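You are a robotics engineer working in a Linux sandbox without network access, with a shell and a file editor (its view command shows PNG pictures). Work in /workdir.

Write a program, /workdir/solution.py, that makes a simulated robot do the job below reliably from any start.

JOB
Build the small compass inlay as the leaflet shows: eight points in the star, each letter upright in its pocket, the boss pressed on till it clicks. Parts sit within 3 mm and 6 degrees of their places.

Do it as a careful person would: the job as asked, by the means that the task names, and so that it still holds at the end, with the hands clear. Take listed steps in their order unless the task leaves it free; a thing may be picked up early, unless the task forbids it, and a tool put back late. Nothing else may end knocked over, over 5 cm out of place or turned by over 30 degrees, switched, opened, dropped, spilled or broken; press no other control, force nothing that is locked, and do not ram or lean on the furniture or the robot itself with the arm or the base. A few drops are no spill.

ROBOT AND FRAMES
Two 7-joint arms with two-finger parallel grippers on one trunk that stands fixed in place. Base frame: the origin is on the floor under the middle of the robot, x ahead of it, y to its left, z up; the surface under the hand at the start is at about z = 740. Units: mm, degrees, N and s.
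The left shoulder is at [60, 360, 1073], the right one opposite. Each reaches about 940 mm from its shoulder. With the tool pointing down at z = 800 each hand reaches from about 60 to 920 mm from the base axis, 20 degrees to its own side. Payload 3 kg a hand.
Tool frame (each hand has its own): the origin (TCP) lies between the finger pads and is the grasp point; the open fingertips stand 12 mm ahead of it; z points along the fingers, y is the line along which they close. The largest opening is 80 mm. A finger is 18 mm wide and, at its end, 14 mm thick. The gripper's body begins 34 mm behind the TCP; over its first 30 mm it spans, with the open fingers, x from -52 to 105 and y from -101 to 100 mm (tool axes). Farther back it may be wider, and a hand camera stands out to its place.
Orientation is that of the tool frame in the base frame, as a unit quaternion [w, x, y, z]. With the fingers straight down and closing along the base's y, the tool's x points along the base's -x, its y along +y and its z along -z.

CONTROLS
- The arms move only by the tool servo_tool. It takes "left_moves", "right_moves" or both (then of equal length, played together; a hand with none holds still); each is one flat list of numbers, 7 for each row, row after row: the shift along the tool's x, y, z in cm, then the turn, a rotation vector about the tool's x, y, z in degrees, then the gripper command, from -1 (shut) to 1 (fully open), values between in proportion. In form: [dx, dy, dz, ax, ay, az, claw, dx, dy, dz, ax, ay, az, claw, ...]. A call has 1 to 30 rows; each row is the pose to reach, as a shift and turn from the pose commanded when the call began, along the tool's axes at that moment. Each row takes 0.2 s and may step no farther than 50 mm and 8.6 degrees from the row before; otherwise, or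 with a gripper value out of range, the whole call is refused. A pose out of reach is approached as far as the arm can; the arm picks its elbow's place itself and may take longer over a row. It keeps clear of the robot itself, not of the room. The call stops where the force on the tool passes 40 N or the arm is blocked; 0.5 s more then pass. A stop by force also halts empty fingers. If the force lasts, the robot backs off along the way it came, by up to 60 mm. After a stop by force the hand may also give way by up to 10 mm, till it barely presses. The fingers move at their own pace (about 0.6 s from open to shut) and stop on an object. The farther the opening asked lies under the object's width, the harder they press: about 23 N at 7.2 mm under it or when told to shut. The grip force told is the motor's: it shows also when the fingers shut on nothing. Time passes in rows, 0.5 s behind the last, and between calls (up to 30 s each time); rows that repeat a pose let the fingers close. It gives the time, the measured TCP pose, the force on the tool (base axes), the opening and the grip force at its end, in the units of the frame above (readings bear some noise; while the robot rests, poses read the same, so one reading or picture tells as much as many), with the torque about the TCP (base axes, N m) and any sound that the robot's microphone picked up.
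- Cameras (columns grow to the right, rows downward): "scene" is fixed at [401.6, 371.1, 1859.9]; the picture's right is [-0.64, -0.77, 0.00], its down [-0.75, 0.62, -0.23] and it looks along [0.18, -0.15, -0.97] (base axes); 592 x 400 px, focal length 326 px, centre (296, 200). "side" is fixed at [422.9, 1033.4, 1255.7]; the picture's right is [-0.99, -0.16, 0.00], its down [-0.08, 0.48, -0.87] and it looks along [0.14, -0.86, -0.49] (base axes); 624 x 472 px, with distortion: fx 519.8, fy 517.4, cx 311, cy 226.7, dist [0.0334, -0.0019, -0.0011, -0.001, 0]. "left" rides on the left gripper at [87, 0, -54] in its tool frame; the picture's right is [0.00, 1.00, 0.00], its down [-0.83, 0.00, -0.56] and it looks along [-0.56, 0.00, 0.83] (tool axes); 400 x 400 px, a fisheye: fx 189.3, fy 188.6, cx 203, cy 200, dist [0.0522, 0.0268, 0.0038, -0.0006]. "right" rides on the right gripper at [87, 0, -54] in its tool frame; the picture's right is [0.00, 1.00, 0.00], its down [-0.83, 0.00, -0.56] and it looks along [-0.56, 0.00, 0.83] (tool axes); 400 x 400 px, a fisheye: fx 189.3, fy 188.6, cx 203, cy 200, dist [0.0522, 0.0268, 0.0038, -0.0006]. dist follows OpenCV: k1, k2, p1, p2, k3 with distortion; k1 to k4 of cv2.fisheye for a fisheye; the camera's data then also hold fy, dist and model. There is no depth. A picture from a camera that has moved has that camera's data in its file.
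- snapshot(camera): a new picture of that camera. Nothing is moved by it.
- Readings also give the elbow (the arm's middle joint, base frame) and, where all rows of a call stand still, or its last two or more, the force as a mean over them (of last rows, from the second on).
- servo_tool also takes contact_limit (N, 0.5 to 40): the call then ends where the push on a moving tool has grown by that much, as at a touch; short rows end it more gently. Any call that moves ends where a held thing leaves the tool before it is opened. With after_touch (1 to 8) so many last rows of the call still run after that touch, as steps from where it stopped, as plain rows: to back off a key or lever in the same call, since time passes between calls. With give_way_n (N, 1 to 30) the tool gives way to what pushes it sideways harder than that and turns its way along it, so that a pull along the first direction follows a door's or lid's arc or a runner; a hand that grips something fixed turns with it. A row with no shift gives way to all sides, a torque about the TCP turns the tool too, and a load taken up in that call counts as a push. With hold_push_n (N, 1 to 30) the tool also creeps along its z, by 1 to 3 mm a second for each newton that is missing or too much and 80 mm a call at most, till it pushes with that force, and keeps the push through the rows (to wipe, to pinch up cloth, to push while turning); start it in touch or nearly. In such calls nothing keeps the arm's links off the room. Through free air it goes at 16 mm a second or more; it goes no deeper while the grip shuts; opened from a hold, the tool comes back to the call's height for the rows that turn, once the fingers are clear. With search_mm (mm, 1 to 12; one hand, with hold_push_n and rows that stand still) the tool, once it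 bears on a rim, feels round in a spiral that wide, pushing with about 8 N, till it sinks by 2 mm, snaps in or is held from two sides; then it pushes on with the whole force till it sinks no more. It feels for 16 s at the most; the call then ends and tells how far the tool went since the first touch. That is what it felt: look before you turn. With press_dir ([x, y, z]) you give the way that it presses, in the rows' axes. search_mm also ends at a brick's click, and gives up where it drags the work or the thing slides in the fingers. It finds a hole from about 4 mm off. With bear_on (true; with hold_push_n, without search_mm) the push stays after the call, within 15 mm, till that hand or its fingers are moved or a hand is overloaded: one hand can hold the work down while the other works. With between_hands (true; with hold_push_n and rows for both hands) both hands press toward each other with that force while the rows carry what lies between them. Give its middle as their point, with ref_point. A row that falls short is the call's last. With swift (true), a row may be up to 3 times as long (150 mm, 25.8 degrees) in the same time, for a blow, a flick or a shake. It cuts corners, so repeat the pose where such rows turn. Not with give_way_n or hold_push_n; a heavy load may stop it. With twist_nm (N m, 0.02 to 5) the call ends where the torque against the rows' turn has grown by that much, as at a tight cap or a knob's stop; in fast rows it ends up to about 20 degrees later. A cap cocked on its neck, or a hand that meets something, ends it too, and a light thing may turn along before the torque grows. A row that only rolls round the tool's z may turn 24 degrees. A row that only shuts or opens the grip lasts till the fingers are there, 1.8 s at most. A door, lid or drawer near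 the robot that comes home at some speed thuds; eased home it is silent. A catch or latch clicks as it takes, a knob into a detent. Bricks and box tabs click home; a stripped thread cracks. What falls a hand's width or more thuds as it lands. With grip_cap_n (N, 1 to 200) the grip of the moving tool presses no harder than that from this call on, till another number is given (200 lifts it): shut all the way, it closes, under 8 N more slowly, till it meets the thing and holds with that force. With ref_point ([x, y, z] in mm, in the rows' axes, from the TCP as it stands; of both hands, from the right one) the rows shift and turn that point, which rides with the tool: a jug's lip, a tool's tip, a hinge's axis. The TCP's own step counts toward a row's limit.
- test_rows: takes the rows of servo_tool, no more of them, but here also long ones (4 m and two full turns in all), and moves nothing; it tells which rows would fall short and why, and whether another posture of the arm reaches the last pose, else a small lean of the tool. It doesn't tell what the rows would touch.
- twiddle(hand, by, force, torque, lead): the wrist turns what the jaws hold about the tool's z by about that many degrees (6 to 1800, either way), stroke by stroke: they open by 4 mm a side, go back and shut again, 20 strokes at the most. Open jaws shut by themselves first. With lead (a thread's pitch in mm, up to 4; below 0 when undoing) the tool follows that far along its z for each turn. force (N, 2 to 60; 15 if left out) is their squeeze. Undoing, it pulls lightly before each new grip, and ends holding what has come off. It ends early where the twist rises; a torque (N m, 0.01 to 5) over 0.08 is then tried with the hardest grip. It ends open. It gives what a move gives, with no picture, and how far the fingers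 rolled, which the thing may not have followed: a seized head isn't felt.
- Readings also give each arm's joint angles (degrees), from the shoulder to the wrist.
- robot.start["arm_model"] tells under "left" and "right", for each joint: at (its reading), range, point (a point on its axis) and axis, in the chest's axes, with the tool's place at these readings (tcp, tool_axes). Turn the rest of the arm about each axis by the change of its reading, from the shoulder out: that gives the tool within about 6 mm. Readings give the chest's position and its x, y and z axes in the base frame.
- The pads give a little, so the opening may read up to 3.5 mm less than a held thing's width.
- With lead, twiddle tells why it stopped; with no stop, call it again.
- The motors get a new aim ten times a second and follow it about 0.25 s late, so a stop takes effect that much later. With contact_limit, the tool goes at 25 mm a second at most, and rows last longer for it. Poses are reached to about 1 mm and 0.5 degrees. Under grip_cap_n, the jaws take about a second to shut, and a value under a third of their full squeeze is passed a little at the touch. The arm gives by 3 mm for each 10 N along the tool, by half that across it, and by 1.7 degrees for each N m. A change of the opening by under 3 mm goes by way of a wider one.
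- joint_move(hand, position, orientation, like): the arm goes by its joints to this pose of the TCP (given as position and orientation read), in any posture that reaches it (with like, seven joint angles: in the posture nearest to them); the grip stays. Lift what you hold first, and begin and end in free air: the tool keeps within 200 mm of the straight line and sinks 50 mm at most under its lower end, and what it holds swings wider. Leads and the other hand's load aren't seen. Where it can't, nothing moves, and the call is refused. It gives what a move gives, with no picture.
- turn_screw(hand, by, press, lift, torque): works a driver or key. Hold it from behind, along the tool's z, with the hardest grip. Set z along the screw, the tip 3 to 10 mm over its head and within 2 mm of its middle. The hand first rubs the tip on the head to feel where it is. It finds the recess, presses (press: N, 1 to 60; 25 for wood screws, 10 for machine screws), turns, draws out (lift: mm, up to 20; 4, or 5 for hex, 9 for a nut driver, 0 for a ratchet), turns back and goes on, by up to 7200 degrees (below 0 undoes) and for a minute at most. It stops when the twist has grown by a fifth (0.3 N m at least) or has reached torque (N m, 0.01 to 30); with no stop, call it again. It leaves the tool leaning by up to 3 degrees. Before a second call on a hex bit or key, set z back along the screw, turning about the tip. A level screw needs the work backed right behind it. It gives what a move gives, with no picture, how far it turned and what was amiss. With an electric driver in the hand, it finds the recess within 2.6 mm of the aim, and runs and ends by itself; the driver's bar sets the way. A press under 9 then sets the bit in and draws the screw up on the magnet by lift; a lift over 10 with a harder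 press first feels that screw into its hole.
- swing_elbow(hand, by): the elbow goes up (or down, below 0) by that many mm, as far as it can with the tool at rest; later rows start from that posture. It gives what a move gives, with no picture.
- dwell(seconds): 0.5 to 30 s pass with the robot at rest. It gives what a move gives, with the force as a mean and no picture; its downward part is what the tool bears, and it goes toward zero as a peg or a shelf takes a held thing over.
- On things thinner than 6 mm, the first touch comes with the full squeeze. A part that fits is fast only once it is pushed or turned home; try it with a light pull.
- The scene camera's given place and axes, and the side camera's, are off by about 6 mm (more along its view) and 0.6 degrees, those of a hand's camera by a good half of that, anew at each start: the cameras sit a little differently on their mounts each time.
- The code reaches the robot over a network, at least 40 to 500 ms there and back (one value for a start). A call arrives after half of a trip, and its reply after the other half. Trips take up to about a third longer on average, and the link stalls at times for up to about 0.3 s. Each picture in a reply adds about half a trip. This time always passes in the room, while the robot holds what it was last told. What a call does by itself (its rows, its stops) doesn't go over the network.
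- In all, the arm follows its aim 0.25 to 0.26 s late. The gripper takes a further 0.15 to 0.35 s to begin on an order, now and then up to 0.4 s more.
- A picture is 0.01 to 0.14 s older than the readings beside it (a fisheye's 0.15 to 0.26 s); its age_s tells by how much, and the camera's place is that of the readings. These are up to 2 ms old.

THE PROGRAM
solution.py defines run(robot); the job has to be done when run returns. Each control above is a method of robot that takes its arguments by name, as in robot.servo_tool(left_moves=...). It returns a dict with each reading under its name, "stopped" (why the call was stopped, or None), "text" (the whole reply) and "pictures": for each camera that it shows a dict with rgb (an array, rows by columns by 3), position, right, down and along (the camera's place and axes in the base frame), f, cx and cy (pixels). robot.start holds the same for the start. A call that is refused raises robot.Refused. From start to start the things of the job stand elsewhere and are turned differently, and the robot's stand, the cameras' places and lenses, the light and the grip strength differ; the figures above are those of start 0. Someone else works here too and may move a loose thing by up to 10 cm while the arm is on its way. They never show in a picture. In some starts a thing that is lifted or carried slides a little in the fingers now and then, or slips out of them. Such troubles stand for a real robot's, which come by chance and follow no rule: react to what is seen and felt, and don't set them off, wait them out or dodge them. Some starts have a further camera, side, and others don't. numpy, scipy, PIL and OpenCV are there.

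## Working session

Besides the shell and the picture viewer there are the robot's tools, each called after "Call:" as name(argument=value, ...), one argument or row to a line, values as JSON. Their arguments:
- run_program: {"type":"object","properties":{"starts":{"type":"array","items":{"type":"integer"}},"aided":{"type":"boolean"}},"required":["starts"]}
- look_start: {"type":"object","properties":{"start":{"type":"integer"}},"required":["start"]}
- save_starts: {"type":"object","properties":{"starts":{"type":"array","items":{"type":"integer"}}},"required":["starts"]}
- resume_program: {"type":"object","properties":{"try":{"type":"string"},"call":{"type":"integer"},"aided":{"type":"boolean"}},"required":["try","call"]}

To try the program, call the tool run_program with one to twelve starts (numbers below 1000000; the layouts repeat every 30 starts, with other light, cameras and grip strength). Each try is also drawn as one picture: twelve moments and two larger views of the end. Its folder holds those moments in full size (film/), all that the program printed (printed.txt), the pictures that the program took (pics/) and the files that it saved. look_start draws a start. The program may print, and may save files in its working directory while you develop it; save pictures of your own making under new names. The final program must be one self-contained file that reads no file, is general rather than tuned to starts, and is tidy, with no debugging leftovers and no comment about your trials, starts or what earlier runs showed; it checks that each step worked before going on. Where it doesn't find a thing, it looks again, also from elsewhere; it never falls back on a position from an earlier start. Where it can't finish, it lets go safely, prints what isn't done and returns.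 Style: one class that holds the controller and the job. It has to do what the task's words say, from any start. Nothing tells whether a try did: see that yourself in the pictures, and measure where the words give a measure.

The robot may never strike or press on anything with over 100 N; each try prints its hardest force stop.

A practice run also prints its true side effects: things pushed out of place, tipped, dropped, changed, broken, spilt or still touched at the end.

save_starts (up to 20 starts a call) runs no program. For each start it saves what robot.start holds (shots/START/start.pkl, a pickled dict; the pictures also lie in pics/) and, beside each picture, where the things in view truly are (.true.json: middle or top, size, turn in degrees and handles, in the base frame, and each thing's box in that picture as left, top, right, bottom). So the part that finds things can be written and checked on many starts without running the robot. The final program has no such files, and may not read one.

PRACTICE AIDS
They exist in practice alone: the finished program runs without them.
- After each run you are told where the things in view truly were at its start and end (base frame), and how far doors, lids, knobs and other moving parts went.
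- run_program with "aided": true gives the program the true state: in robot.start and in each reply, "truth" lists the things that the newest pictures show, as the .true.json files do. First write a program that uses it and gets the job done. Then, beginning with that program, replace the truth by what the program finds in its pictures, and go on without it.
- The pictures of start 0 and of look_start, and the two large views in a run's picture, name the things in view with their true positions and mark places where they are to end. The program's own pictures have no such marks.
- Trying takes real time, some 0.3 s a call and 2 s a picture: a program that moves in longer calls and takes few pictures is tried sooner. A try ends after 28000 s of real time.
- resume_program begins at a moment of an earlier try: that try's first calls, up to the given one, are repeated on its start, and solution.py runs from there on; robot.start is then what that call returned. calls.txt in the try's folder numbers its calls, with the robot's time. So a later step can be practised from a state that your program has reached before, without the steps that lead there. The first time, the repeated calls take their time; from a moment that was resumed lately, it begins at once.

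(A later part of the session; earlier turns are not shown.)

Call:
run_program(
  starts=[0,1,3,7,11,19,23,26],
  aided=true,
)

```text
start 0: the program ran to its end; ended at 125 s after 74 calls; force stops 0; side effects: none; picture: runs/007_start0/film.png
truly, at the start (base frame, mm): routed inlay panel middle [633.0, 165.0, 762.0], turned -86.0 degrees; cream compass point middle [604.0, 594.0, 750.0], turned -77.0 degrees; cream compass point middle [439.0, -194.0, 750.0], turned -179.0 degrees; cream compass point middle [666.0, -64.0, 750.0], turned -66.0 degrees; cream compass point middle [617.0, 410.0, 750.0], turned -147.0 degrees; orange compass point middle [611.0, -333.0, 750.0], turned -23.0 degrees; orange compass point middle [487.0, 471.0, 750.0], turned 154.0 degrees; orange compass point middle [635.0, -164.0, 750.0], turned 82.0 degrees; orange compass point middle [780.0, 377.0, 750.0], turned 89.0 degrees; north letter tile middle [792.0, -149.0, 750.0], turned 168.0 degrees; east letter tile middle [722.0, 451.0, 750.0], turned -42.0 degrees; south letter tile middle [857.0, 478.0, 750.0], turned -137.0 degrees; west letter tile middle [509.0, -89.0, 750.0], turned -150.0 degrees; brass center boss middle [769.0, -89.0, 750.0], turned -168.0 degrees
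truly, at the end (base frame, mm): routed inlay panel middle [633.0, 165.0, 762.0], turned -86.0 degrees; cream compass point middle [604.0, 594.0, 750.0], turned -77.0 degrees; cream compass point middle [439.0, -194.0, 750.0], turned -179.0 degrees; cream compass point middle [666.0, -64.0, 750.0], turned -66.0 degrees; cream compass point middle [617.0, 410.0, 750.0], turned -147.0 degrees; orange compass point middle [611.0, -333.0, 750.0], turned -23.0 degrees; orange compass point middle [487.0, 471.0, 750.0], turned 154.0 degrees; orange compass point middle [635.0, -164.0, 750.0], turned 82.0 degrees; orange compass point middle [780.0, 377.0, 750.0], turned 89.0 degrees; north letter tile middle [792.0, -149.0, 750.0], turned 168.0 degrees; east letter tile middle [722.0, 451.0, 750.0], turned -42.0 degrees; south letter tile middle [857.0, 478.0, 750.0], turned -137.0 degrees; west letter tile middle [509.0, -89.0, 750.0], turned -150.0 degrees; brass center boss middle [769.0, -89.0, 750.0], turned -168.0 degrees; sample box left lid wing middle [477.0, -642.0, 741.0], turned to 0.0 degrees (shut 90.0, open 0.0); sample box lid flap middle [603.0, -544.0, 741.0], turned to 0.0 degrees (shut 90.0, open 0.0)
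truly, parts that move: sample box left lid wing turns from 90 (shut) to 0 (open) degrees: 0 at the start, 0 to 0 on the way, 0 at the end; sample box lid flap turns from 90 (shut) to 0 (open) degrees: 0 at the start, 0 to 0 on the way, 0 at the end; sample box lid turns from 90 (shut) to 0 (open) degrees: 0 at the start, 0 to 0 on the way, 0 at the end
2 -0.1 ] [-0.16 -0.    0.08]
left cal [ 480.89 -124.94] [1.5, 24.3, 15.1, 121.9, -43.6, 21.2, -116.5] [ 1.72  1.77 -0.4 ] [ 0.11 -0.22  0.03]
left cal [505.09  69.33] [30.3, 27.7, -11.0, 118.1, 9.0, 34.9, 63.3] [-0.23  0.48  0.1 ] [-0.1  -0.05  0.16]
left part [507.04  12.23] [-7.2, 31.6, -15.6, 117.7, 15.2, 32.4, 2.1] [-1.5 -1.3  0.5] [ 0.03 -0.11  0.03]
left part [474.31 -39.62] [-3.7, 27.2, -1.2, 124.1, 1.2, 28.9, -40.1] [ 2.4 -1.2 -0.7] [-0.04  0.25  0.31]
left part [357.27  71.94] [8.1, 15.4, -19.7, 147.4, 15.6, 18.8, 60.8] [1.3 0.7 0.1] [0.25 0.07 0.01]
left part [634.5   0. ] [1.7, 49.8, -4.0, 82.5, 4.0, 47.8, -2.3] [ 2.1  1.3 -1.8] [ 0.11  0.   -0.08]
left part [582.72 -49.82] [-10.8, 40.5, 3.1, 99.6, -2.9, 39.9, -48.1] [-2.5  1.6  0. ] [-0.19 -0.17  0.16]
left part [709.06   0.  ] [-6.0, 68.3, -5.2, 47.8, 5.3, 64.4, -1.8] [-2.84 -0.04  0.5 ] [-0.03  0.34 -0.04]
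right survey [371.41  20.13] [14.4, -7.8, 5.7, 145.1, 1.1, 42.7, 19.3] [ 0.6  -0.42  3.5 ] [-0.11  0.11  0.  ]
right survey [520.63  14.86] [11.7, 16.1, 3.5, 114.5, -1.3, 49.6, 15.9] [-0.9   1.48 -0.7 ] [0.   0.11 0.  ]
right survey [674.42  11.75] [10.5, 45.0, 2.3, 67.6, -1.7, 67.5, 12.7] [-0.5   2.28 -0.4 ] [0. 0. 0.]
right cal [679.02  43.14] [39.2, 51.4, 6.3, 65.7, -5.5, 63.3, 45.6] [-0.43 -0.42 -0.5 ] [-0.11  0.    0.  ]
right cal [671.39 -47.41] [29.1, 54.8, 20.3, 68.7, -19.2, 59.4, -38.9] [ 1.27 -0.52 -1.  ] [ 0.24 -0.24  0.  ]
right cal [ 658.11 -111.53] [28.9, 52.7, 22.0, 73.0, -43.9, 51.4, -102.8] [ 0.32 -0.31 -1.4 ] [-0.15 -0.22  0.19]
short [ 9.76 -3.71 14.45] [-6.48  5.16 84.04] None
right cal [678.67  93.14] [40.9, 76.3, 14.4, 24.7, -23.5, 88.8, -45.0] [17.67 -5.12 25.  ] [ -6.3   15.75 142.09]
right part [330.17 -89.86] [0.3, 12.6, 20.2, 152.4, -15.1, 16.5, -79.1] [ 0.1  0.7 -1.3] [-0.07  0.32  0.17]
right part [588.86 -20.47] [17.5, 42.4, 9.5, 96.5, -9.7, 42.1, -14.7] [ 1.5 -0.4  0.6] [-0.2   0.17  0.02]
right part [466.79 -86.71] [-12.5, 26.3, 14.3, 126.7, -13.3, 28.2, -77.4] [-2.5  0.3  2. ] [ 0.08 -0.08  0.01]
right part [522.25   4.31] [14.1, 32.8, 4.7, 114.3, -4.4, 33.2, 7.3] [-1.6  0.2 -1.7] [ 0.21  0.14 -0.14]
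right part [675.94   0.  ] [13.6, 57.9, 4.1, 67.0, -4.5, 55.0, 2.5] [-0.5  3.2  0.9] [-0.19 -0.26 -0.2 ]
right part [439.72   1.1 ] [20.9, 23.6, 9.4, 131.5, -8.9, 25.5, 7.3] [ 1.1  1.2 -0.9] [-0.14  0.08  0.27]
right part [673.16   0.  ] [17.2, 56.7, 5.7, 69.2, -5.9, 54.6, 2.6] [-3.5  0.6  2. ] [-0.04  0.23  0.29]
short [ 1.4 -3.  -4.2] [ 0.23 -0.   -0.11] None

start 1: the program ran to its end; ended at 114 s after 75 calls; force stops 0; side effects: none; picture: runs/007_start1/film.png
truly, at the start (base frame, mm): routed inlay panel middle [728.0, 32.0, 762.0], turned -90.0 degrees; cream compass point middle [804.0, 516.0, 750.0], turned -54.0 degrees; cream compass point middle [902.0, -348.0, 750.0], turned 70.0 degrees; cream compass point middle [654.0, -350.0, 750.0], turned -89.0 degrees; cream compass point middle [891.0, 346.0, 750.0], turned -80.0 degrees; orange compass point middle [791.0, -230.0, 750.0], turned -154.0 degrees; orange compass point middle [657.0, 382.0, 750.0], turned -63.0 degrees; orange compass point middle [699.0, -260.0, 750.0], turned 26.0 degrees; orange compass point middle [874.0, 238.0, 750.0], turned -93.0 degrees; north letter tile middle [476.0, -367.0, 750.0], turned 106.0 degrees; east letter tile middle [519.0, 482.0, 750.0], turned 85.0 degrees; south letter tile middle [661.0, 287.0, 750.0], turned -169.0 degrees; west letter tile middle [452.0, -193.0, 750.0], turned 85.0 degrees; brass center boss middle [696.0, -487.0, 750.0], turned -57.0 degrees; sample box lid flap middle [653.0, -644.0, 741.0], turned to 0.0 degrees (shut 90.0, open 0.0)
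truly, at the end (base frame, mm): routed inlay panel middle [728.0, 32.0, 762.0], turned -90.0 degrees; cream compass point middle [804.0, 516.0, 750.0], turned -54.0 degrees; cream compass point middle [902.0, -348.0, 750.0], turned 70.0 degrees; cream compass point middle [654.0, -350.0, 750.0], turned -89.0 degrees; cream compass point middle [891.0, 346.0, 750.0], turned -80.0 degrees; orange compass point middle [791.0, -230.0, 750.0], turned -154.0 degrees; orange compass point middle [657.0, 382.0, 750.0], turned -63.0 degrees; orange compass point middle [699.0, -260.0, 750.0], turned 26.0 degrees; orange compass point middle [874.0, 238.0, 750.0], turned -93.0 degrees; north letter tile middle [476.0, -367.0, 750.0], turned 106.0 degrees; east letter tile middle [519.0, 482.0, 750.0], turned 85.0 degrees; south letter tile middle [661.0, 287.0, 750.0], turned -169.0 degrees; west letter tile middle [452.0, -193.0, 750.0], turned 85.0 degrees; brass center boss middle [696.0, -487.0, 750.0], turned -57.0 degrees; black clamp knob middle [653.0, 585.0, 751.0], turned 90.0 degrees; sample box left lid wing middle [528.0, -742.0, 741.0], turned to 0.0 degrees (shut 90.0, open 0.0)
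truly, parts that move: sample box lid flap turns from 90 (shut) to 0 (open) degrees: 0 at the start, 0 to 0 on the way, 0 at the end; sample box left lid wing turns from 90 (shut) to 0 (open) degrees: 0 at the start, 0 to 0 on the way, 0 at the end; sample box lid turns from 90 (shut) to 0 (open) degrees: 0 at the start, 0 to 0 on the way, 0 at the end
4.9, 43.1, 2.2, 79.9, -1.8, 57.0, 27.5] [0.4 1.9 0.3] [0. 0. 0.]
left cal [639.15 -64.07] [12.4, 47.3, 17.6, 81.5, -15.9, 53.5, -55.7] [ 0.1  0.3 -0.5] [-0.24 -0.08  0.08]
left cal [ 617.09 -127.23] [9.3, 45.4, 21.6, 87.0, -42.6, 39.9, -116.3] [-0.24 -0.61  0.2 ] [-0.03  0.11  0.02]
left cal [644.08  76.64] [31.7, 48.8, -6.6, 79.6, 6.0, 52.0, 73.4] [ 0.4 -0.3  0.6] [ 0.26 -0.01 -0.31]
left part [674.25   0.  ] [-9.6, 57.6, -3.4, 67.8, 3.7, 54.7, -1.6] [-0.4  0.9 -1.1] [-0.11 -0.01  0.2 ]
left part [709.06   0.  ] [1.3, 69.0, -0.3, 46.4, 0.1, 64.6, -0.1] [-0.29 -1.41  0.  ] [ 0.23 -0.   -0.18]
left part [512.16  47.39] [7.4, 31.9, -9.2, 116.1, 9.2, 32.8, 41.1] [ 0.3 -1.5 -0.2] [-0.2   0.16 -0.21]
left part [709.06   0.  ] [7.7, 68.7, 2.1, 46.9, -2.3, 64.3, 0.7] [-0.72 -0.85  0.1 ] [ 0.22 -0.13 -0.19]
left part [390.59  70.11] [4.5, 18.7, -17.2, 141.4, 15.5, 21.5, 58.6] [-1.   0.9 -0.4] [-0.16  0.01 -0.11]
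left part [520.13  17.93] [8.7, 32.6, -1.8, 114.4, 1.8, 33.1, 16.6] [ 0.8  0.5 -1. ] [ 0.    0.   -0.09]
right survey [345.51   3.  ] [2.7, -11.7, 0.1, 150.1, 0.0, 41.6, 2.7] [ 0.7 -1.7  0. ] [0.   0.   0.11]
right survey [501.21   2.17] [2.3, 13.1, -0.3, 119.0, 0.1, 47.8, 1.9] [ 0.  -1.6 -1.3] [0. 0. 0.]
right survey [658.97   1.7 ] [1.9, 41.0, -0.3, 74.6, 0.2, 64.5, 1.6] [-1.1  0.4 -0.9] [0.   0.   0.11]
right cal [675.25  30.94] [28.2, 51.1, 3.9, 66.1, -3.4, 62.9, 32.2] [ 3.7 -1.2 -1.1] [0.   0.   0.11]
right cal [669.33 -59.71] [18.1, 53.8, 18.3, 69.9, -17.2, 58.9, -51.6] [-0.9  0.3 -0.8] [-0.   -0.16 -0.16]
right cal [ 648.88 -124.47] [16.0, 51.3, 21.5, 76.2, -42.1, 45.8, -114.8] [-0.44  0.31 -0.6 ] [-0.36  0.03  0.15]
right cal [674.9   80.94] [32.3, 55.4, -2.1, 67.3, 2.2, 57.3, 80.1] [ 0.   0.4 -0.3] [ 0.05  0.1  -0.16]
right part [709.06   0.  ] [-0.4, 70.9, 3.0, 43.2, -3.2, 66.2, 0.9] [ 2.28  1.67 -1.6 ] [-0.    0.23  0.21]
right part [508.86 -22.54] [-6.3, 30.9, 7.2, 117.4, -6.7, 32.1, -18.0] [-1.3  1.   1.2] [0.11 0.02 0.15]
right part [656.6   0. ] [6.2, 54.2, 5.4, 74.6, -5.3, 51.5, 2.7] [ 1.2  1.6 -2.4] [ 0.34  0.03 -0.1 ]
right part [561.28  50.4 ] [12.7, 37.9, -4.0, 104.5, 3.6, 37.7, 48.1] [ 0.2 -0.8 -0.3] [-0.25 -0.03  0.03]
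right part [332.37  73.04] [12.3, 12.3, -11.3, 152.4, 9.9, 15.8, 65.6] [-0.6  0.3 -2.5] [0.32 0.05 0.26]
right part [342.28 -61.92] [16.0, 12.1, 6.1, 151.0, -4.5, 16.8, -58.4] [-0.3 -0.7  2.6] [-0.01 -0.16 -0.27]
right part [563.05  45.71] [6.0, 40.0, -18.4, 103.7, 18.5, 39.3, 34.2] [-0.7  0.  -2.6] [-0.1   0.05  0.03]

start 3: the program ran to its end; ended at 104 s after 74 calls; force stops 0; side effects: none; picture: runs/007_start3/film.png
truly, at the start (base frame, mm): routed inlay panel middle [726.0, 110.0, 762.0], turned -89.0 degrees; cream compass point middle [631.0, 353.0, 750.0], turned 13.0 degrees; cream compass point middle [773.0, -259.0, 750.0], turned -14.0 degrees; cream compass point middle [648.0, -152.0, 750.0], turned -19.0 degrees; cream compass point middle [942.0, 380.0, 750.0], turned -75.0 degrees; orange compass point middle [757.0, -159.0, 750.0], turned -85.0 degrees; orange compass point middle [724.0, 416.0, 750.0], turned -94.0 degrees; orange compass point middle [608.0, -282.0, 750.0], turned 10.0 degrees; orange compass point middle [522.0, 450.0, 750.0], turned 1.0 degrees; north letter tile middle [858.0, -154.0, 750.0], turned -123.0 degrees; east letter tile middle [656.0, 482.0, 750.0], turned -101.0 degrees; south letter tile middle [834.0, 506.0, 750.0], turned -108.0 degrees; west letter tile middle [545.0, -138.0, 750.0], turned 80.0 degrees; brass center boss middle [926.0, -231.0, 750.0], turned 178.0 degrees
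truly, at the end (base frame, mm): routed inlay panel middle [726.0, 110.0, 762.0], turned -89.0 degrees; cream compass point middle [631.0, 353.0, 750.0], turned 13.0 degrees; cream compass point middle [773.0, -259.0, 750.0], turned -14.0 degrees; cream compass point middle [648.0, -152.0, 750.0], turned -19.0 degrees; cream compass point middle [942.0, 380.0, 750.0], turned -75.0 degrees; orange compass point middle [757.0, -159.0, 750.0], turned -85.0 degrees; orange compass point middle [724.0, 416.0, 750.0], turned -94.0 degrees; orange compass point middle [608.0, -282.0, 750.0], turned 10.0 degrees; orange compass point middle [522.0, 450.0, 750.0], turned 1.0 degrees; north letter tile middle [858.0, -154.0, 750.0], turned -123.0 degrees; east letter tile middle [656.0, 482.0, 750.0], turned -101.0 degrees; south letter tile middle [834.0, 506.0, 750.0], turned -108.0 degrees; west letter tile middle [545.0, -138.0, 750.0], turned 80.0 degrees; brass center boss middle [926.0, -231.0, 750.0], turned 178.0 degrees; sample box left lid wing middle [528.0, -692.0, 741.0], turned to 0.0 degrees (shut 90.0, open 0.0); sample box lid flap middle [653.0, -594.0, 741.0], turned to 0.0 degrees (shut 90.0, open 0.0)
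truly, parts that move: sample box left lid wing turns from 90 (shut) to 0 (open) degrees: 0 at the start, 0 to 0 on the way, 0 at the end; sample box lid flap turns from 90 (shut) to 0 (open) degrees: 0 at the start, 0 to 0 on the way, 0 at the end
4 0.08 0.08]
left cal [ 582.59 -131.88] [5.4, 39.0, 17.0, 97.4, -39.1, 32.4, -121.6] [ 0.05  0.03 -0.4 ] [ 0.1  -0.11  0.03]
left cal [610.84  71.  ] [30.8, 43.3, -11.7, 90.5, 11.1, 47.2, 64.8] [ 0.8  -0.76 -0.1 ] [-0.21 -0.1   0.05]
left part [485.96 -53.8 ] [-1.8, 28.1, 2.5, 122.2, -2.8, 29.7, -51.7] [ 0.7 -1.2  1.5] [ 0.26 -0.   -0.12]
left part [709.07   0.  ] [1.6, 68.8, -6.2, 46.9, 6.4, 64.4, -2.0] [-0.4   0.48  0.6 ] [ 0.   -0.11  0.08]
left part [580.78  13.68] [4.9, 41.2, -11.0, 99.1, 11.4, 41.0, 6.3] [-1.   2.8 -0.5] [-0.17  0.32 -0.08]
left part [386.39 -77.53] [-11.8, 17.1, 0.7, 142.3, -0.9, 20.5, -76.6] [1.6 0.7 1.6] [ 0.1  -0.06  0.17]
left part [523.07  67.43] [7.5, 34.8, -19.1, 113.2, 19.2, 35.2, 54.7] [-0.3  0.7 -1. ] [-0.15  0.18 -0.03]
left part [701.64   0.  ] [-7.6, 66.0, -5.9, 52.4, 6.4, 62.0, -2.2] [-0.7  0.4 -1.4] [-0.24  0.09  0.1 ]
right survey [356.19  13.36] [8.8, -9.6, 4.5, 147.9, 1.1, 41.8, 12.3] [ 2.3  -1.06 -0.6 ] [0.   0.11 0.11]
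right survey [509.15   9.76] [6.9, 14.5, 2.8, 116.9, -0.9, 48.7, 10.2] [ 1.1  -1.36 -0.8 ] [0.   0.11 0.  ]
right survey [665.25   7.68] [6.2, 42.3, 1.9, 72.5, -1.4, 65.4, 8.1] [-1.9  -2.36 -1.3 ] [0.   0.11 0.11]
right cal [716.32  35.78] [34.1, 67.4, 4.8, 36.8, -4.6, 75.9, 37.0] [-1.    1.74 -2.5 ] [0.   0.   0.11]
right cal [709.74 -54.81] [28.5, 67.0, 15.3, 44.2, -15.2, 70.2, -50.2] [0.4  0.64 0.7 ] [-0.24 -0.08  0.08]
short [-23.15  -3.95 -13.9 ] [  9.89  11.69 -57.83] None
right cal [ 691.09 -122.58] [33.1, 77.3, 13.0, 23.6, -18.2, 80.9, -72.6] [-23.15  -3.95 -13.9 ] [  9.89  11.69 -57.83]
short [ 3.4  -9.56 24.1 ] [ -3.51   6.11 150.59] None
right cal [716.    85.78] [32.9, 75.8, 12.3, 26.4, -16.9, 80.4, -61.3] [ 3.4  -9.56 24.1 ] [ -3.51   6.11 150.59]
right part [634.33   0.  ] [22.0, 51.2, -17.8, 82.4, 18.3, 49.2, -9.7] [2.  0.4 0.6] [ 0.02 -0.23  0.07]
right part [538.34 -74.02] [21.2, 34.9, -1.9, 110.0, 1.9, 35.3, -75.4] [ 1.  -0.7 -0.7] [-0.    0.16  0.06]
right part [639.6   0. ] [27.6, 51.5, -15.0, 80.9, 15.6, 49.6, -8.3] [ 0.6 -0.4 -0.3] [0.11 0.02 0.01]
right part [468.56  65.6 ] [41.4, 31.1, -31.5, 124.5, 30.7, 32.1, 44.4] [ 0.1 -0.6  0.1] [0.06 0.1  0.11]
right part [709.07   0.  ] [20.8, 70.7, -14.0, 44.5, 14.4, 66.1, -4.4] [ 0.84  0.57 -0.7 ] [-0.13  0.1   0.  ]
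right part [448.58 -55.4 ] [31.0, 24.2, -5.7, 130.1, 5.7, 25.9, -59.1] [-0.6  2.  -0.8] [ 0.16 -0.01 -0.23]
right part [709.07   0.  ] [15.3, 71.0, -15.7, 44.3, 16.2, 66.4, -5.0] [ 1.28 -1.94  0.  ] [-0.01  0.11 -0.1 ]

start 7: the program ran to its end; ended at 118 s after 74 calls; force stops 0; side effects: none; picture: runs/007_start7/film.png
truly, at the start (base frame, mm): routed inlay panel middle [747.0, 135.0, 762.0], turned -90.0 degrees; cream compass point middle [653.0, 412.0, 750.0], turned 32.0 degrees; cream compass point middle [918.0, -202.0, 750.0], turned 173.0 degrees; cream compass point middle [725.0, -180.0, 750.0], turned 69.0 degrees; cream compass point middle [841.0, 581.0, 750.0], turned -138.0 degrees; orange compass point middle [821.0, -303.0, 750.0], turned -46.0 degrees; orange compass point middle [552.0, 470.0, 750.0], turned -165.0 degrees; orange compass point middle [514.0, -212.0, 750.0], turned -133.0 degrees; orange compass point middle [837.0, 359.0, 750.0], turned -66.0 degrees; north letter tile middle [821.0, -181.0, 750.0], turned -128.0 degrees; east letter tile middle [601.0, 575.0, 750.0], turned -121.0 degrees; south letter tile middle [668.0, 563.0, 750.0], turned -153.0 degrees; west letter tile middle [759.0, -98.0, 750.0], turned -111.0 degrees; brass center boss middle [650.0, -101.0, 750.0], turned 13.0 degrees
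truly, at the end (base frame, mm): routed inlay panel middle [683.0, 176.0, 762.0], turned -88.0 degrees; cream compass point middle [653.0, 412.0, 750.0], turned 32.0 degrees; cream compass point middle [918.0, -202.0, 750.0], turned 173.0 degrees; cream compass point middle [725.0, -180.0, 750.0], turned 69.0 degrees; cream compass point middle [841.0, 581.0, 750.0], turned -138.0 degrees; orange compass point middle [821.0, -303.0, 750.0], turned -46.0 degrees; orange compass point middle [552.0, 470.0, 750.0], turned -165.0 degrees; orange compass point middle [514.0, -212.0, 750.0], turned -133.0 degrees; orange compass point middle [837.0, 359.0, 750.0], turned -66.0 degrees; north letter tile middle [821.0, -181.0, 750.0], turned -128.0 degrees; east letter tile middle [601.0, 575.0, 750.0], turned -121.0 degrees; south letter tile middle [668.0, 563.0, 750.0], turned -153.0 degrees; west letter tile middle [759.0, -98.0, 750.0], turned -111.0 degrees; brass center boss middle [650.0, -101.0, 750.0], turned 13.0 degrees; sample box left lid wing middle [527.0, -642.0, 741.0], turned to 0.0 degrees (shut 90.0, open 0.0); sample box lid flap middle [653.0, -544.0, 741.0], turned to 0.0 degrees (shut 90.0, open 0.0)
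truly, parts that move: sample box left lid wing turns from 90 (shut) to 0 (open) degrees: 0 at the start, 0 to 0 on the way, 0 at the end; sample box lid flap turns from 90 (shut) to 0 (open) degrees: 0 at the start, 0 to 0 on the way, 0 at the end; sample box lid turns from 90 (shut) to 0 (open) degrees: 0 at the start, 0 to 0 on the way, 0 at the end
.0, 33.6, -124.4] [-0.04 -0.01  0.4 ] [ 0.2  -0.1   0.17]
left cal [621.97  68.49] [28.0, 45.0, -11.7, 87.3, 10.9, 48.7, 62.4] [0.  0.1 0.8] [-0.06 -0.15 -0.1 ]
left part [509.95 -40.51] [-5.4, 31.3, 0.4, 116.9, -0.7, 31.9, -40.0] [-0.2 -0.4 -1.4] [ 0.14  0.07 -0.14]
left part [709.07   0.  ] [-11.9, 69.1, -8.4, 46.5, 8.9, 64.8, -3.0] [-0.85 -0.31  0.5 ] [-0.23 -0.03 -0.06]
left part [419.46 -65.11] [-15.6, 20.8, 2.7, 136.0, -2.1, 23.1, -63.5] [ 0.7 -0.9  0.3] [-0.2  -0.15  0.14]
left part [690.92   0.  ] [2.7, 63.0, -4.8, 57.8, 4.8, 59.6, -1.9] [ 1.   1.5 -1.7] [0.11 0.34 0.07]
left part [496.92  37.32] [-3.4, 31.1, -17.7, 119.3, 17.2, 32.0, 25.7] [0.1 0.2 0. ] [0.   0.   0.08]
left part [555.44   8.53] [-7.5, 37.5, -11.5, 106.1, 11.3, 37.5, 1.7] [-1.3  0.6  0.2] [ 0.14 -0.08  0.41]
right survey [362.39  16.58] [12.7, -9.3, 3.9, 147.5, 1.0, 41.8, 15.8] [-2.  -1.2  0. ] [0. 0. 0.]
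right survey [513.78  12.17] [10.3, 15.2, 2.0, 116.1, -0.7, 48.8, 12.6] [-0.3  0.3 -2.5] [0.   0.11 0.  ]
right survey [668.91   9.59] [8.8, 43.8, 1.2, 69.6, -0.9, 66.7, 10.0] [ 0.5  0.5 -0.4] [0.   0.11 0.  ]
short [ 11.5 -68.9  12.2] [-0.   -0.11  0.  ] None
right cal [748.04  36.34] [31.0, 71.4, 3.1, 27.3, -3.1, 81.2, 32.5] [ 11.5 -68.9  12.2] [ 0.   -0.11  0.  ]
short [  8.3 -51.4  44. ] [  0.35  -0.17 -75.86] None
right cal [741.41 -54.21] [31.7, 72.5, 2.8, 26.5, -2.7, 80.6, 18.9] [  8.3 -51.4  44. ] [  0.35  -0.17 -75.86]
short [-21.74 -56.19  24.1 ] [  27.74    1.39 -152.73] None
right cal [ 722.33 -126.72] [31.7, 72.4, 2.9, 26.6, -2.8, 80.7, 17.8] [-21.74 -56.19  24.1 ] [  27.74    1.39 -152.73]
short [  3.9 -52.9  53.2] [ 0.01 -0.53 54.36] None
right cal [747.73  86.34] [32.6, 73.2, 1.9, 26.9, -1.9, 79.5, 29.1] [  3.9 -52.9  53.2] [ 0.01 -0.53 54.36]
right part [709.07   0.  ] [10.7, 69.8, -0.3, 44.8, 0.4, 65.6, -0.1] [0.35 1.89 0.9 ] [0.09 0.24 0.12]
right part [603.17  13.65] [16.3, 44.0, -1.3, 93.0, 1.2, 43.1, 13.1] [-0.3 -0.5 -0.6] [-0.12  0.11 -0.12]
right part [677.1   0. ] [5.4, 58.0, -1.6, 67.1, 1.6, 54.9, -0.7] [-1.7  0.3 -1.4] [-0.11 -0.    0.07]
right part [393.07  38.56] [22.2, 17.8, -3.6, 141.2, 2.7, 20.9, 36.7] [0.8 0.9 1.8] [-0.04 -0.23  0.11]
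right part [695.68   0.  ] [13.1, 64.2, 0.1, 55.3, -0.1, 60.6, -0.2] [ 1.  -0.9 -0.8] [-0.01  0.11  0.2 ]
right part [660.52   0.  ] [19.1, 54.5, 2.1, 73.6, -2.0, 51.8, 1.1] [-0.4  0.8 -1.5] [ 0.13 -0.09 -0.05]
right part [558.79  10.71] [22.4, 37.5, 1.4, 105.2, -1.4, 37.3, 11.6] [ 0.  -0.2 -0.8] [ 0.    0.   -0.03]

start 11: the program ran to its end; ended at 113 s after 75 calls; force stops 0; side effects: none; picture: runs/007_start11/film.png
truly, at the start (base frame, mm): routed inlay panel middle [747.0, 35.0, 762.0], turned -90.0 degrees; cream compass point middle [712.0, 257.0, 750.0], turned -80.0 degrees; cream compass point middle [884.0, -224.0, 750.0], turned 141.0 degrees; cream compass point middle [699.0, -363.0, 750.0], turned -13.0 degrees; cream compass point middle [710.0, 514.0, 750.0], turned 109.0 degrees; orange compass point middle [698.0, -246.0, 750.0], turned 1.0 degrees; orange compass point middle [523.0, 351.0, 750.0], turned 87.0 degrees; orange compass point middle [514.0, -120.0, 750.0], turned 170.0 degrees; orange compass point middle [879.0, 254.0, 750.0], turned 116.0 degrees; north letter tile middle [636.0, -167.0, 750.0], turned 128.0 degrees; east letter tile middle [800.0, 333.0, 750.0], turned 44.0 degrees; south letter tile middle [493.0, 159.0, 750.0], turned 149.0 degrees; west letter tile middle [773.0, -237.0, 750.0], turned 23.0 degrees; brass center boss middle [505.0, -218.0, 750.0], turned 33.0 degrees
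truly, at the end (base frame, mm): routed inlay panel middle [747.0, 35.0, 762.0], turned -90.0 degrees; cream compass point middle [712.0, 257.0, 750.0], turned -80.0 degrees; cream compass point middle [884.0, -224.0, 750.0], turned 141.0 degrees; cream compass point middle [699.0, -363.0, 750.0], turned -13.0 degrees; cream compass point middle [710.0, 514.0, 750.0], turned 109.0 degrees; orange compass point middle [698.0, -246.0, 750.0], turned 1.0 degrees; orange compass point middle [523.0, 351.0, 750.0], turned 87.0 degrees; orange compass point middle [514.0, -120.0, 750.0], turned 170.0 degrees; orange compass point middle [879.0, 254.0, 750.0], turned 116.0 degrees; north letter tile middle [636.0, -167.0, 750.0], turned 128.0 degrees; east letter tile middle [800.0, 333.0, 750.0], turned 44.0 degrees; south letter tile middle [493.0, 159.0, 750.0], turned 149.0 degrees; west letter tile middle [773.0, -237.0, 750.0], turned 23.0 degrees; brass center boss middle [505.0, -218.0, 750.0], turned 33.0 degrees; black clamp knob middle [653.0, 585.0, 751.0], turned 90.0 degrees; sample box left lid wing middle [528.0, -742.0, 741.0], turned to 0.0 degrees (shut 90.0, open 0.0)
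truly, parts that move: sample box left lid wing turns from 90 (shut) to 0 (open) degrees: 0 at the start, 0 to 0 on the way, 0 at the end; sample box lid flap turns from 90 (shut) to 0 (open) degrees: 0 at the start, 0 to 0 on the way, 0 at the end; sample box lid turns from 90 (shut) to 0 (open) degrees: 0 at the start, 0 to 0 on the way, 0 at the end
 0.   0.11]
left cal [655.14 -64.91] [13.6, 50.2, 16.0, 75.6, -14.9, 55.9, -57.6] [0.8 0.1 0. ] [ 0.   -0.32 -0.  ]
left cal [ 632.21 -129.42] [10.2, 47.8, 20.3, 82.5, -40.7, 40.9, -119.3] [-0.84 -0.21 -0.6 ] [ 0.12  0.12 -0.19]
left cal [659.92  75.78] [30.5, 52.0, -6.7, 73.7, 6.5, 54.8, 72.5] [-0.4 -0.2  0.9] [ 0.01  0.26 -0.1 ]
left part [574.65  41.49] [14.1, 39.5, -5.5, 101.3, 5.6, 39.4, 38.3] [-0.9 -0.4  0.9] [0.   0.   0.24]
left part [582.49  28.18] [-4.5, 41.2, -9.7, 99.2, 9.8, 40.4, 22.4] [-1.2 -0.5 -0.9] [ 0.04 -0.11  0.19]
left part [378.97  20.63] [6.4, 16.8, -4.6, 143.8, 3.4, 19.4, 18.4] [ 0.7  0.2 -1.7] [ 0.25 -0.07  0.08]
left part [709.07   0.  ] [6.8, 68.1, 1.0, 47.9, -1.2, 63.9, 0.5] [-1.41  1.04  1.5 ] [ 0.11 -0.12  0.16]
left part [654.73   0.  ] [2.2, 53.2, -0.1, 75.6, 0.0, 51.4, 0.0] [ 0.2 -0.1  0.4] [ 0.12  0.23 -0.08]
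left part [393.16  -6.09] [14.3, 18.1, 9.4, 141.2, -7.3, 21.0, -1.0] [-0.2  0.1 -0.1] [-0.3   0.2   0.04]
right survey [345.73   3.39] [2.0, -11.9, 1.6, 150.2, 0.4, 41.8, 3.2] [-0.2  1.2  0.4] [0.   0.11 0.11]
right survey [501.41   2.46] [1.5, 13.2, 1.1, 118.4, -0.3, 48.5, 2.7] [1.4 0.3 1.6] [0.   0.11 0.11]
right survey [659.14   1.93] [1.2, 41.1, 0.7, 74.4, -0.5, 64.6, 2.0] [-0.5 -2.5 -1.7] [0.   0.11 0.  ]
right cal [693.13  30.4 ] [27.9, 55.6, 4.4, 57.7, -4.0, 66.9, 31.9] [ 0.5 -0.3  1. ] [0.   0.   0.11]
right cal [687.32 -60.23] [19.3, 58.7, 17.8, 60.5, -17.0, 63.4, -53.3] [-0.1 -0.3 -0.1] [-0.08  0.24 -0.16]
right cal [ 666.15 -126.49] [17.3, 54.7, 20.5, 69.6, -40.3, 47.8, -117.6] [-0.04 -0.19 -0.1 ] [-0.21  0.02 -0.06]
short [12.03 -3.   17.64] [-8.72  5.16 98.68] None
right cal [692.8  80.4] [29.9, 76.4, 11.5, 25.0, -25.2, 83.4, -70.6] [19.9 -4.4 28.3] [ -9.83  17.36 156.46]
right part [709.07   0.  ] [15.3, 70.8, -13.3, 44.2, 13.6, 66.3, -4.2] [ 0.8  -0.07 -0.9 ] [-0.13  0.22  0.15]
right part [553.66  80.22] [30.0, 42.7, -32.3, 104.8, 32.7, 42.2, 59.9] [0.2 1.2 0.2] [-0.01  0.16  0.16]
right part [562.69  76.62] [36.0, 42.3, -27.9, 103.1, 28.4, 41.7, 59.4] [-0.4  0.8  0.5] [ 0.1  -0.06 -0.09]
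right part [428.91 -74.65] [27.7, 21.8, 0.1, 134.0, 0.4, 24.2, -75.1] [1.5 0.  0.4] [ 0.23  0.11 -0.16]
right part [522.25  70.52] [43.7, 35.8, -25.2, 113.6, 25.4, 36.0, 53.7] [-2.  -1.  -0.5] [ 0.1  -0.05  0.15]
right part [637.81   0.  ] [20.3, 50.9, -13.5, 81.7, 13.6, 49.2, -7.1] [ 0.1 -0.8 -0.2] [-0.24  0.09 -0.02]
right part [382.92 -15.31] [29.8, 17.3, -10.5, 142.8, 8.8, 20.4, -21.6] [0.7 1.6 0.4] [0.  0.  0.1]

start 19: the program ran to its end; ended at 106 s after 75 calls; force stops 0; side effects: none; picture: runs/007_start19/film.png
truly, at the start (base frame, mm): routed inlay panel middle [601.0, 42.0, 762.0], turned -3.0 degrees; cream compass point middle [707.0, 295.0, 750.0], turned -25.0 degrees; cream compass point middle [875.0, -229.0, 750.0], turned 108.0 degrees; cream compass point middle [542.0, -202.0, 750.0], turned -80.0 degrees; cream compass point middle [565.0, 400.0, 750.0], turned 9.0 degrees; orange compass point middle [661.0, -274.0, 750.0], turned -132.0 degrees; orange compass point middle [491.0, 292.0, 750.0], turned 3.0 degrees; orange compass point middle [641.0, -433.0, 750.0], turned 130.0 degrees; orange compass point middle [776.0, 485.0, 750.0], turned -82.0 degrees; north letter tile middle [772.0, -275.0, 750.0], turned -14.0 degrees; east letter tile middle [838.0, 342.0, 750.0], turned 148.0 degrees; south letter tile middle [687.0, 444.0, 750.0], turned -153.0 degrees; west letter tile middle [915.0, -328.0, 750.0], turned 49.0 degrees; brass center boss middle [686.0, -183.0, 750.0], turned -2.0 degrees; leaflet middle [950.0, 64.0, 873.0], turned -103.0 degrees; sample box lid flap middle [603.0, -644.0, 741.0], turned to 0.0 degrees (shut 90.0, open 0.0)
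truly, at the end (base frame, mm): routed inlay panel middle [601.0, 42.0, 762.0], turned -3.0 degrees; cream compass point middle [707.0, 295.0, 750.0], turned -25.0 degrees; cream compass point middle [875.0, -229.0, 750.0], turned 108.0 degrees; cream compass point middle [542.0, -202.0, 750.0], turned -80.0 degrees; cream compass point middle [565.0, 400.0, 750.0], turned 9.0 degrees; orange compass point middle [661.0, -274.0, 750.0], turned -132.0 degrees; orange compass point middle [491.0, 292.0, 750.0], turned 3.0 degrees; orange compass point middle [641.0, -433.0, 750.0], turned 130.0 degrees; orange compass point middle [776.0, 485.0, 750.0], turned -82.0 degrees; north letter tile middle [772.0, -275.0, 750.0], turned -14.0 degrees; east letter tile middle [838.0, 342.0, 750.0], turned 148.0 degrees; south letter tile middle [687.0, 444.0, 750.0], turned -153.0 degrees; west letter tile middle [915.0, -328.0, 750.0], turned 49.0 degrees; brass center boss middle [686.0, -183.0, 750.0], turned -2.0 degrees; black clamp knob middle [603.0, 585.0, 751.0], turned 90.0 degrees; sample box lid flap middle [603.0, -644.0, 741.0], turned to 0.0 degrees (shut 90.0, open 0.0)
truly, parts that move: sample box lid flap turns from 90 (shut) to 0 (open) degrees: 0 at the start, 0 to 0 on the way, 0 at the end; sample box lid turns from 90 (shut) to 0 (open) degrees: 0 at the start, 0 to 0 on the way, 0 at the end
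0.93 -0.92  0.1 ] [0.   0.   0.11]
left cal [541.19 -59.21] [12.8, 31.6, 18.9, 109.2, -14.9, 41.5, -49.7] [ 0.73  0.98 -0.7 ] [ 0.  0. -0.]
left cal [ 525.77 -113.6 ] [10.2, 30.4, 21.4, 111.6, -46.4, 31.8, -104.2] [-0.11  0.37  0.5 ] [-0.04  0.22  0.02]
left cal [546.96  81.57] [37.2, 33.1, -5.9, 108.2, 5.2, 39.1, 78.3] [ 0.03 -0.02 -0.8 ] [0.   0.   0.05]
left part [565.07 -86.76] [-8.5, 39.2, 15.2, 103.7, -15.3, 39.2, -77.0] [-1.6 -0.2  1.2] [ 0.16 -0.    0.07]
left part [422.27 -63.02] [-15.0, 21.4, 9.4, 135.4, -7.9, 23.7, -57.5] [ 0.1 -0.5 -0.6] [-0.26  0.01 -0.01]
left part [352.73 -55.53] [-7.1, 13.8, 14.0, 149.0, -10.9, 17.8, -47.6] [-0.9 -0.1  1.5] [ 0.04 -0.16 -0.02]
left part [641.3   0. ] [-8.6, 50.4, -1.7, 80.9, 1.9, 48.9, -1.2] [-0.4 -0.3  0.3] [-0.13  0.22 -0.14]
left part [692.53   0.  ] [0.7, 62.6, 1.1, 58.3, -1.1, 59.0, 0.5] [1.  0.1 0.4] [-0.   -0.11  0.07]
left part [547.48  19.38] [-3.1, 36.0, -4.8, 108.3, 4.7, 35.7, 16.2] [-0.8  1.5 -1.1] [ 0.16 -0.2   0.07]
right survey [345.56   2.44] [3.2, -12.2, -0.6, 150.3, -0.2, 41.9, 2.7] [-0.9   0.98  1.1 ] [0.   0.11 0.11]
right survey [501.33   1.77] [2.7, 13.0, -0.9, 119.0, 0.3, 48.1, 1.6] [-0.3   0.78 -0.4 ] [0.   0.11 0.  ]
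right survey [659.13   1.39] [2.0, 41.2, -0.8, 74.2, 0.6, 64.8, 1.0] [-0.1   0.18 -0.4 ] [0.   0.11 0.11]
right cal [578.26  35.67] [30.4, 31.8, 5.9, 99.9, -4.2, 48.5, 38.2] [ 0.73  0.38 -1.  ] [0.   0.   0.11]
right cal [571.52 -55.04] [15.9, 36.7, 21.1, 101.4, -17.6, 45.0, -44.4] [ 1.33 -0.52 -1.1 ] [ 0.08 -0.08  0.  ]
right cal [ 557.09 -111.58] [13.9, 35.6, 23.7, 103.3, -47.5, 37.8, -101.0] [ 1.49 -0.11  0.2 ] [-0.28  0.25 -0.19]
right cal [577.87  85.67] [39.8, 37.5, -4.5, 100.2, 4.3, 42.6, 83.0] [-0.47  0.88 -0.8 ] [0.1  0.21 0.1 ]
right part [709.07   0.  ] [7.9, 68.9, 2.7, 46.9, -3.0, 64.2, 1.1] [-0.34 -0.04 -1.4 ] [-0.22 -0.13 -0.06]
right part [422.88 -14.37] [8.7, 21.6, 8.6, 135.1, -8.2, 23.9, -8.4] [ 0.3  0.9 -1.1] [-0.14  0.08  0.13]
right part [522.13  27.63] [9.0, 32.5, -1.1, 114.1, 1.4, 33.6, 26.5] [ 0.3 -2.8  0.9] [ 0.15  0.21 -0.08]
right part [500.72 -69.67] [-17.4, 30.3, 9.8, 119.0, -9.3, 31.4, -63.2] [-0.5 -1.1  0.4] [ 0.16 -0.04 -0.24]
right part [631.57   0.  ] [5.3, 48.3, 1.8, 84.9, -1.8, 46.9, 0.9] [-2.1 -0.1  0. ] [-0.01  0.11  0.08]
right part [709.07   0.  ] [2.0, 68.9, 0.5, 46.5, -0.5, 64.5, 0.4] [-0.15  1.67  0.6 ] [ 0.12 -0.11 -0.19]
right part [565.31  17.77] [14.5, 38.4, 1.2, 103.6, -1.3, 38.3, 18.4] [-0.5 -2.  -1.5] [-0.11  0.23  0.05]

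start 23: the program ran to its end; ended at 128 s after 75 calls; force stops 0; side effects: none; picture: runs/007_start23/film.png
truly, at the start (base frame, mm): routed inlay panel middle [697.0, 35.0, 762.0], turned -90.0 degrees; cream compass point middle [430.0, 125.0, 750.0], turned -55.0 degrees; cream compass point middle [816.0, -277.0, 750.0], turned -99.0 degrees; cream compass point middle [427.0, -88.0, 750.0], turned -46.0 degrees; cream compass point middle [820.0, 255.0, 750.0], turned -115.0 degrees; orange compass point middle [791.0, -374.0, 750.0], turned 93.0 degrees; orange compass point middle [585.0, 290.0, 750.0], turned 75.0 degrees; orange compass point middle [511.0, -267.0, 750.0], turned 106.0 degrees; orange compass point middle [523.0, 400.0, 750.0], turned 162.0 degrees; north letter tile middle [609.0, -232.0, 750.0], turned -154.0 degrees; east letter tile middle [724.0, 330.0, 750.0], turned 173.0 degrees; south letter tile middle [736.0, 425.0, 750.0], turned -105.0 degrees; west letter tile middle [792.0, -204.0, 750.0], turned -151.0 degrees; brass center boss middle [410.0, -374.0, 750.0], turned 157.0 degrees; black clamp knob middle [603.0, 585.0, 751.0], turned 90.0 degrees; white stain well middle [683.0, 590.0, 758.0], turned -90.0 degrees
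truly, at the end (base frame, mm): routed inlay panel middle [697.0, 35.0, 762.0], turned -90.0 degrees; cream compass point middle [430.0, 125.0, 750.0], turned -55.0 degrees; cream compass point middle [816.0, -277.0, 750.0], turned -99.0 degrees; cream compass point middle [427.0, -88.0, 750.0], turned -46.0 degrees; cream compass point middle [820.0, 255.0, 750.0], turned -115.0 degrees; orange compass point middle [791.0, -374.0, 750.0], turned 93.0 degrees; orange compass point middle [585.0, 290.0, 750.0], turned 75.0 degrees; orange compass point middle [511.0, -267.0, 750.0], turned 106.0 degrees; orange compass point middle [523.0, 400.0, 750.0], turned 162.0 degrees; north letter tile middle [609.0, -232.0, 750.0], turned -154.0 degrees; east letter tile middle [724.0, 330.0, 750.0], turned 173.0 degrees; south letter tile middle [736.0, 425.0, 750.0], turned -105.0 degrees; west letter tile middle [792.0, -204.0, 750.0], turned -151.0 degrees; brass center boss middle [410.0, -374.0, 750.0], turned 157.0 degrees; black clamp knob middle [603.0, 585.0, 751.0], turned 90.0 degrees; black clamp knob middle [603.0, 665.0, 751.0], turned 90.0 degrees
truly, parts that move: sample box lid flap turns from 90 (shut) to 0 (open) degrees: 0 at the start, 0 to 0 on the way, 0 at the end; sample box left lid wing turns from 90 (shut) to 0 (open) degrees: 0 at the start, 0 to 0 on the way, 0 at the end
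5, 28.8] [ 2.3 -0.2  2.3] [0. 0. 0.]
left cal [610.18 -63.17] [11.4, 41.9, 18.6, 91.1, -16.5, 49.4, -53.9] [-0.8 -0.1  0.6] [ 0.   -0.32 -0.16]
left cal [ 589.49 -123.95] [8.0, 40.4, 22.2, 95.7, -44.6, 37.0, -112.7] [-1.14  1.99  0.6 ] [ 0.13  0.01 -0.19]
left cal [615.27  77.56] [32.9, 43.5, -6.5, 89.5, 6.3, 47.4, 74.1] [-0.1  0.7 -0.5] [-0.05  0.1   0.16]
left part [354.5   89.93] [40.8, 14.4, -7.2, 148.6, 5.5, 17.2, 85.9] [-0.3  0.2 -2.4] [ 0.11 -0.2  -0.27]
left part [681.37   0.  ] [8.4, 60.2, -1.0, 62.9, 0.8, 57.1, -0.3] [ 1.9  1.  -1.5] [0.24 0.21 0.08]
left part [444.94  15.11] [11.2, 23.6, -3.4, 130.9, 3.2, 25.5, 12.6] [ 0.3  1.4 -0.1] [ 0.01 -0.11 -0.05]
left part [380.55  89.57] [15.1, 17.2, -17.6, 143.8, 14.9, 20.5, 78.8] [-3.4 -0.3  0.8] [-0.01  0.16 -0.04]
left part [579.2  -4.4] [3.8, 40.2, -1.3, 99.5, 1.3, 40.5, -5.1] [ 0.8 -0.8  2.5] [0.01 0.23 0.  ]
left part [593.56  69.52] [8.7, 43.8, -16.0, 95.6, 16.4, 43.0, 59.8] [-0.3 -0.7 -0.4] [ 0.    0.   -0.11]
right survey [345.79   3.39] [5.1, -12.1, -1.7, 150.6, -0.6, 41.5, 3.9] [-2.4  0.7 -0.9] [0.   0.   0.11]
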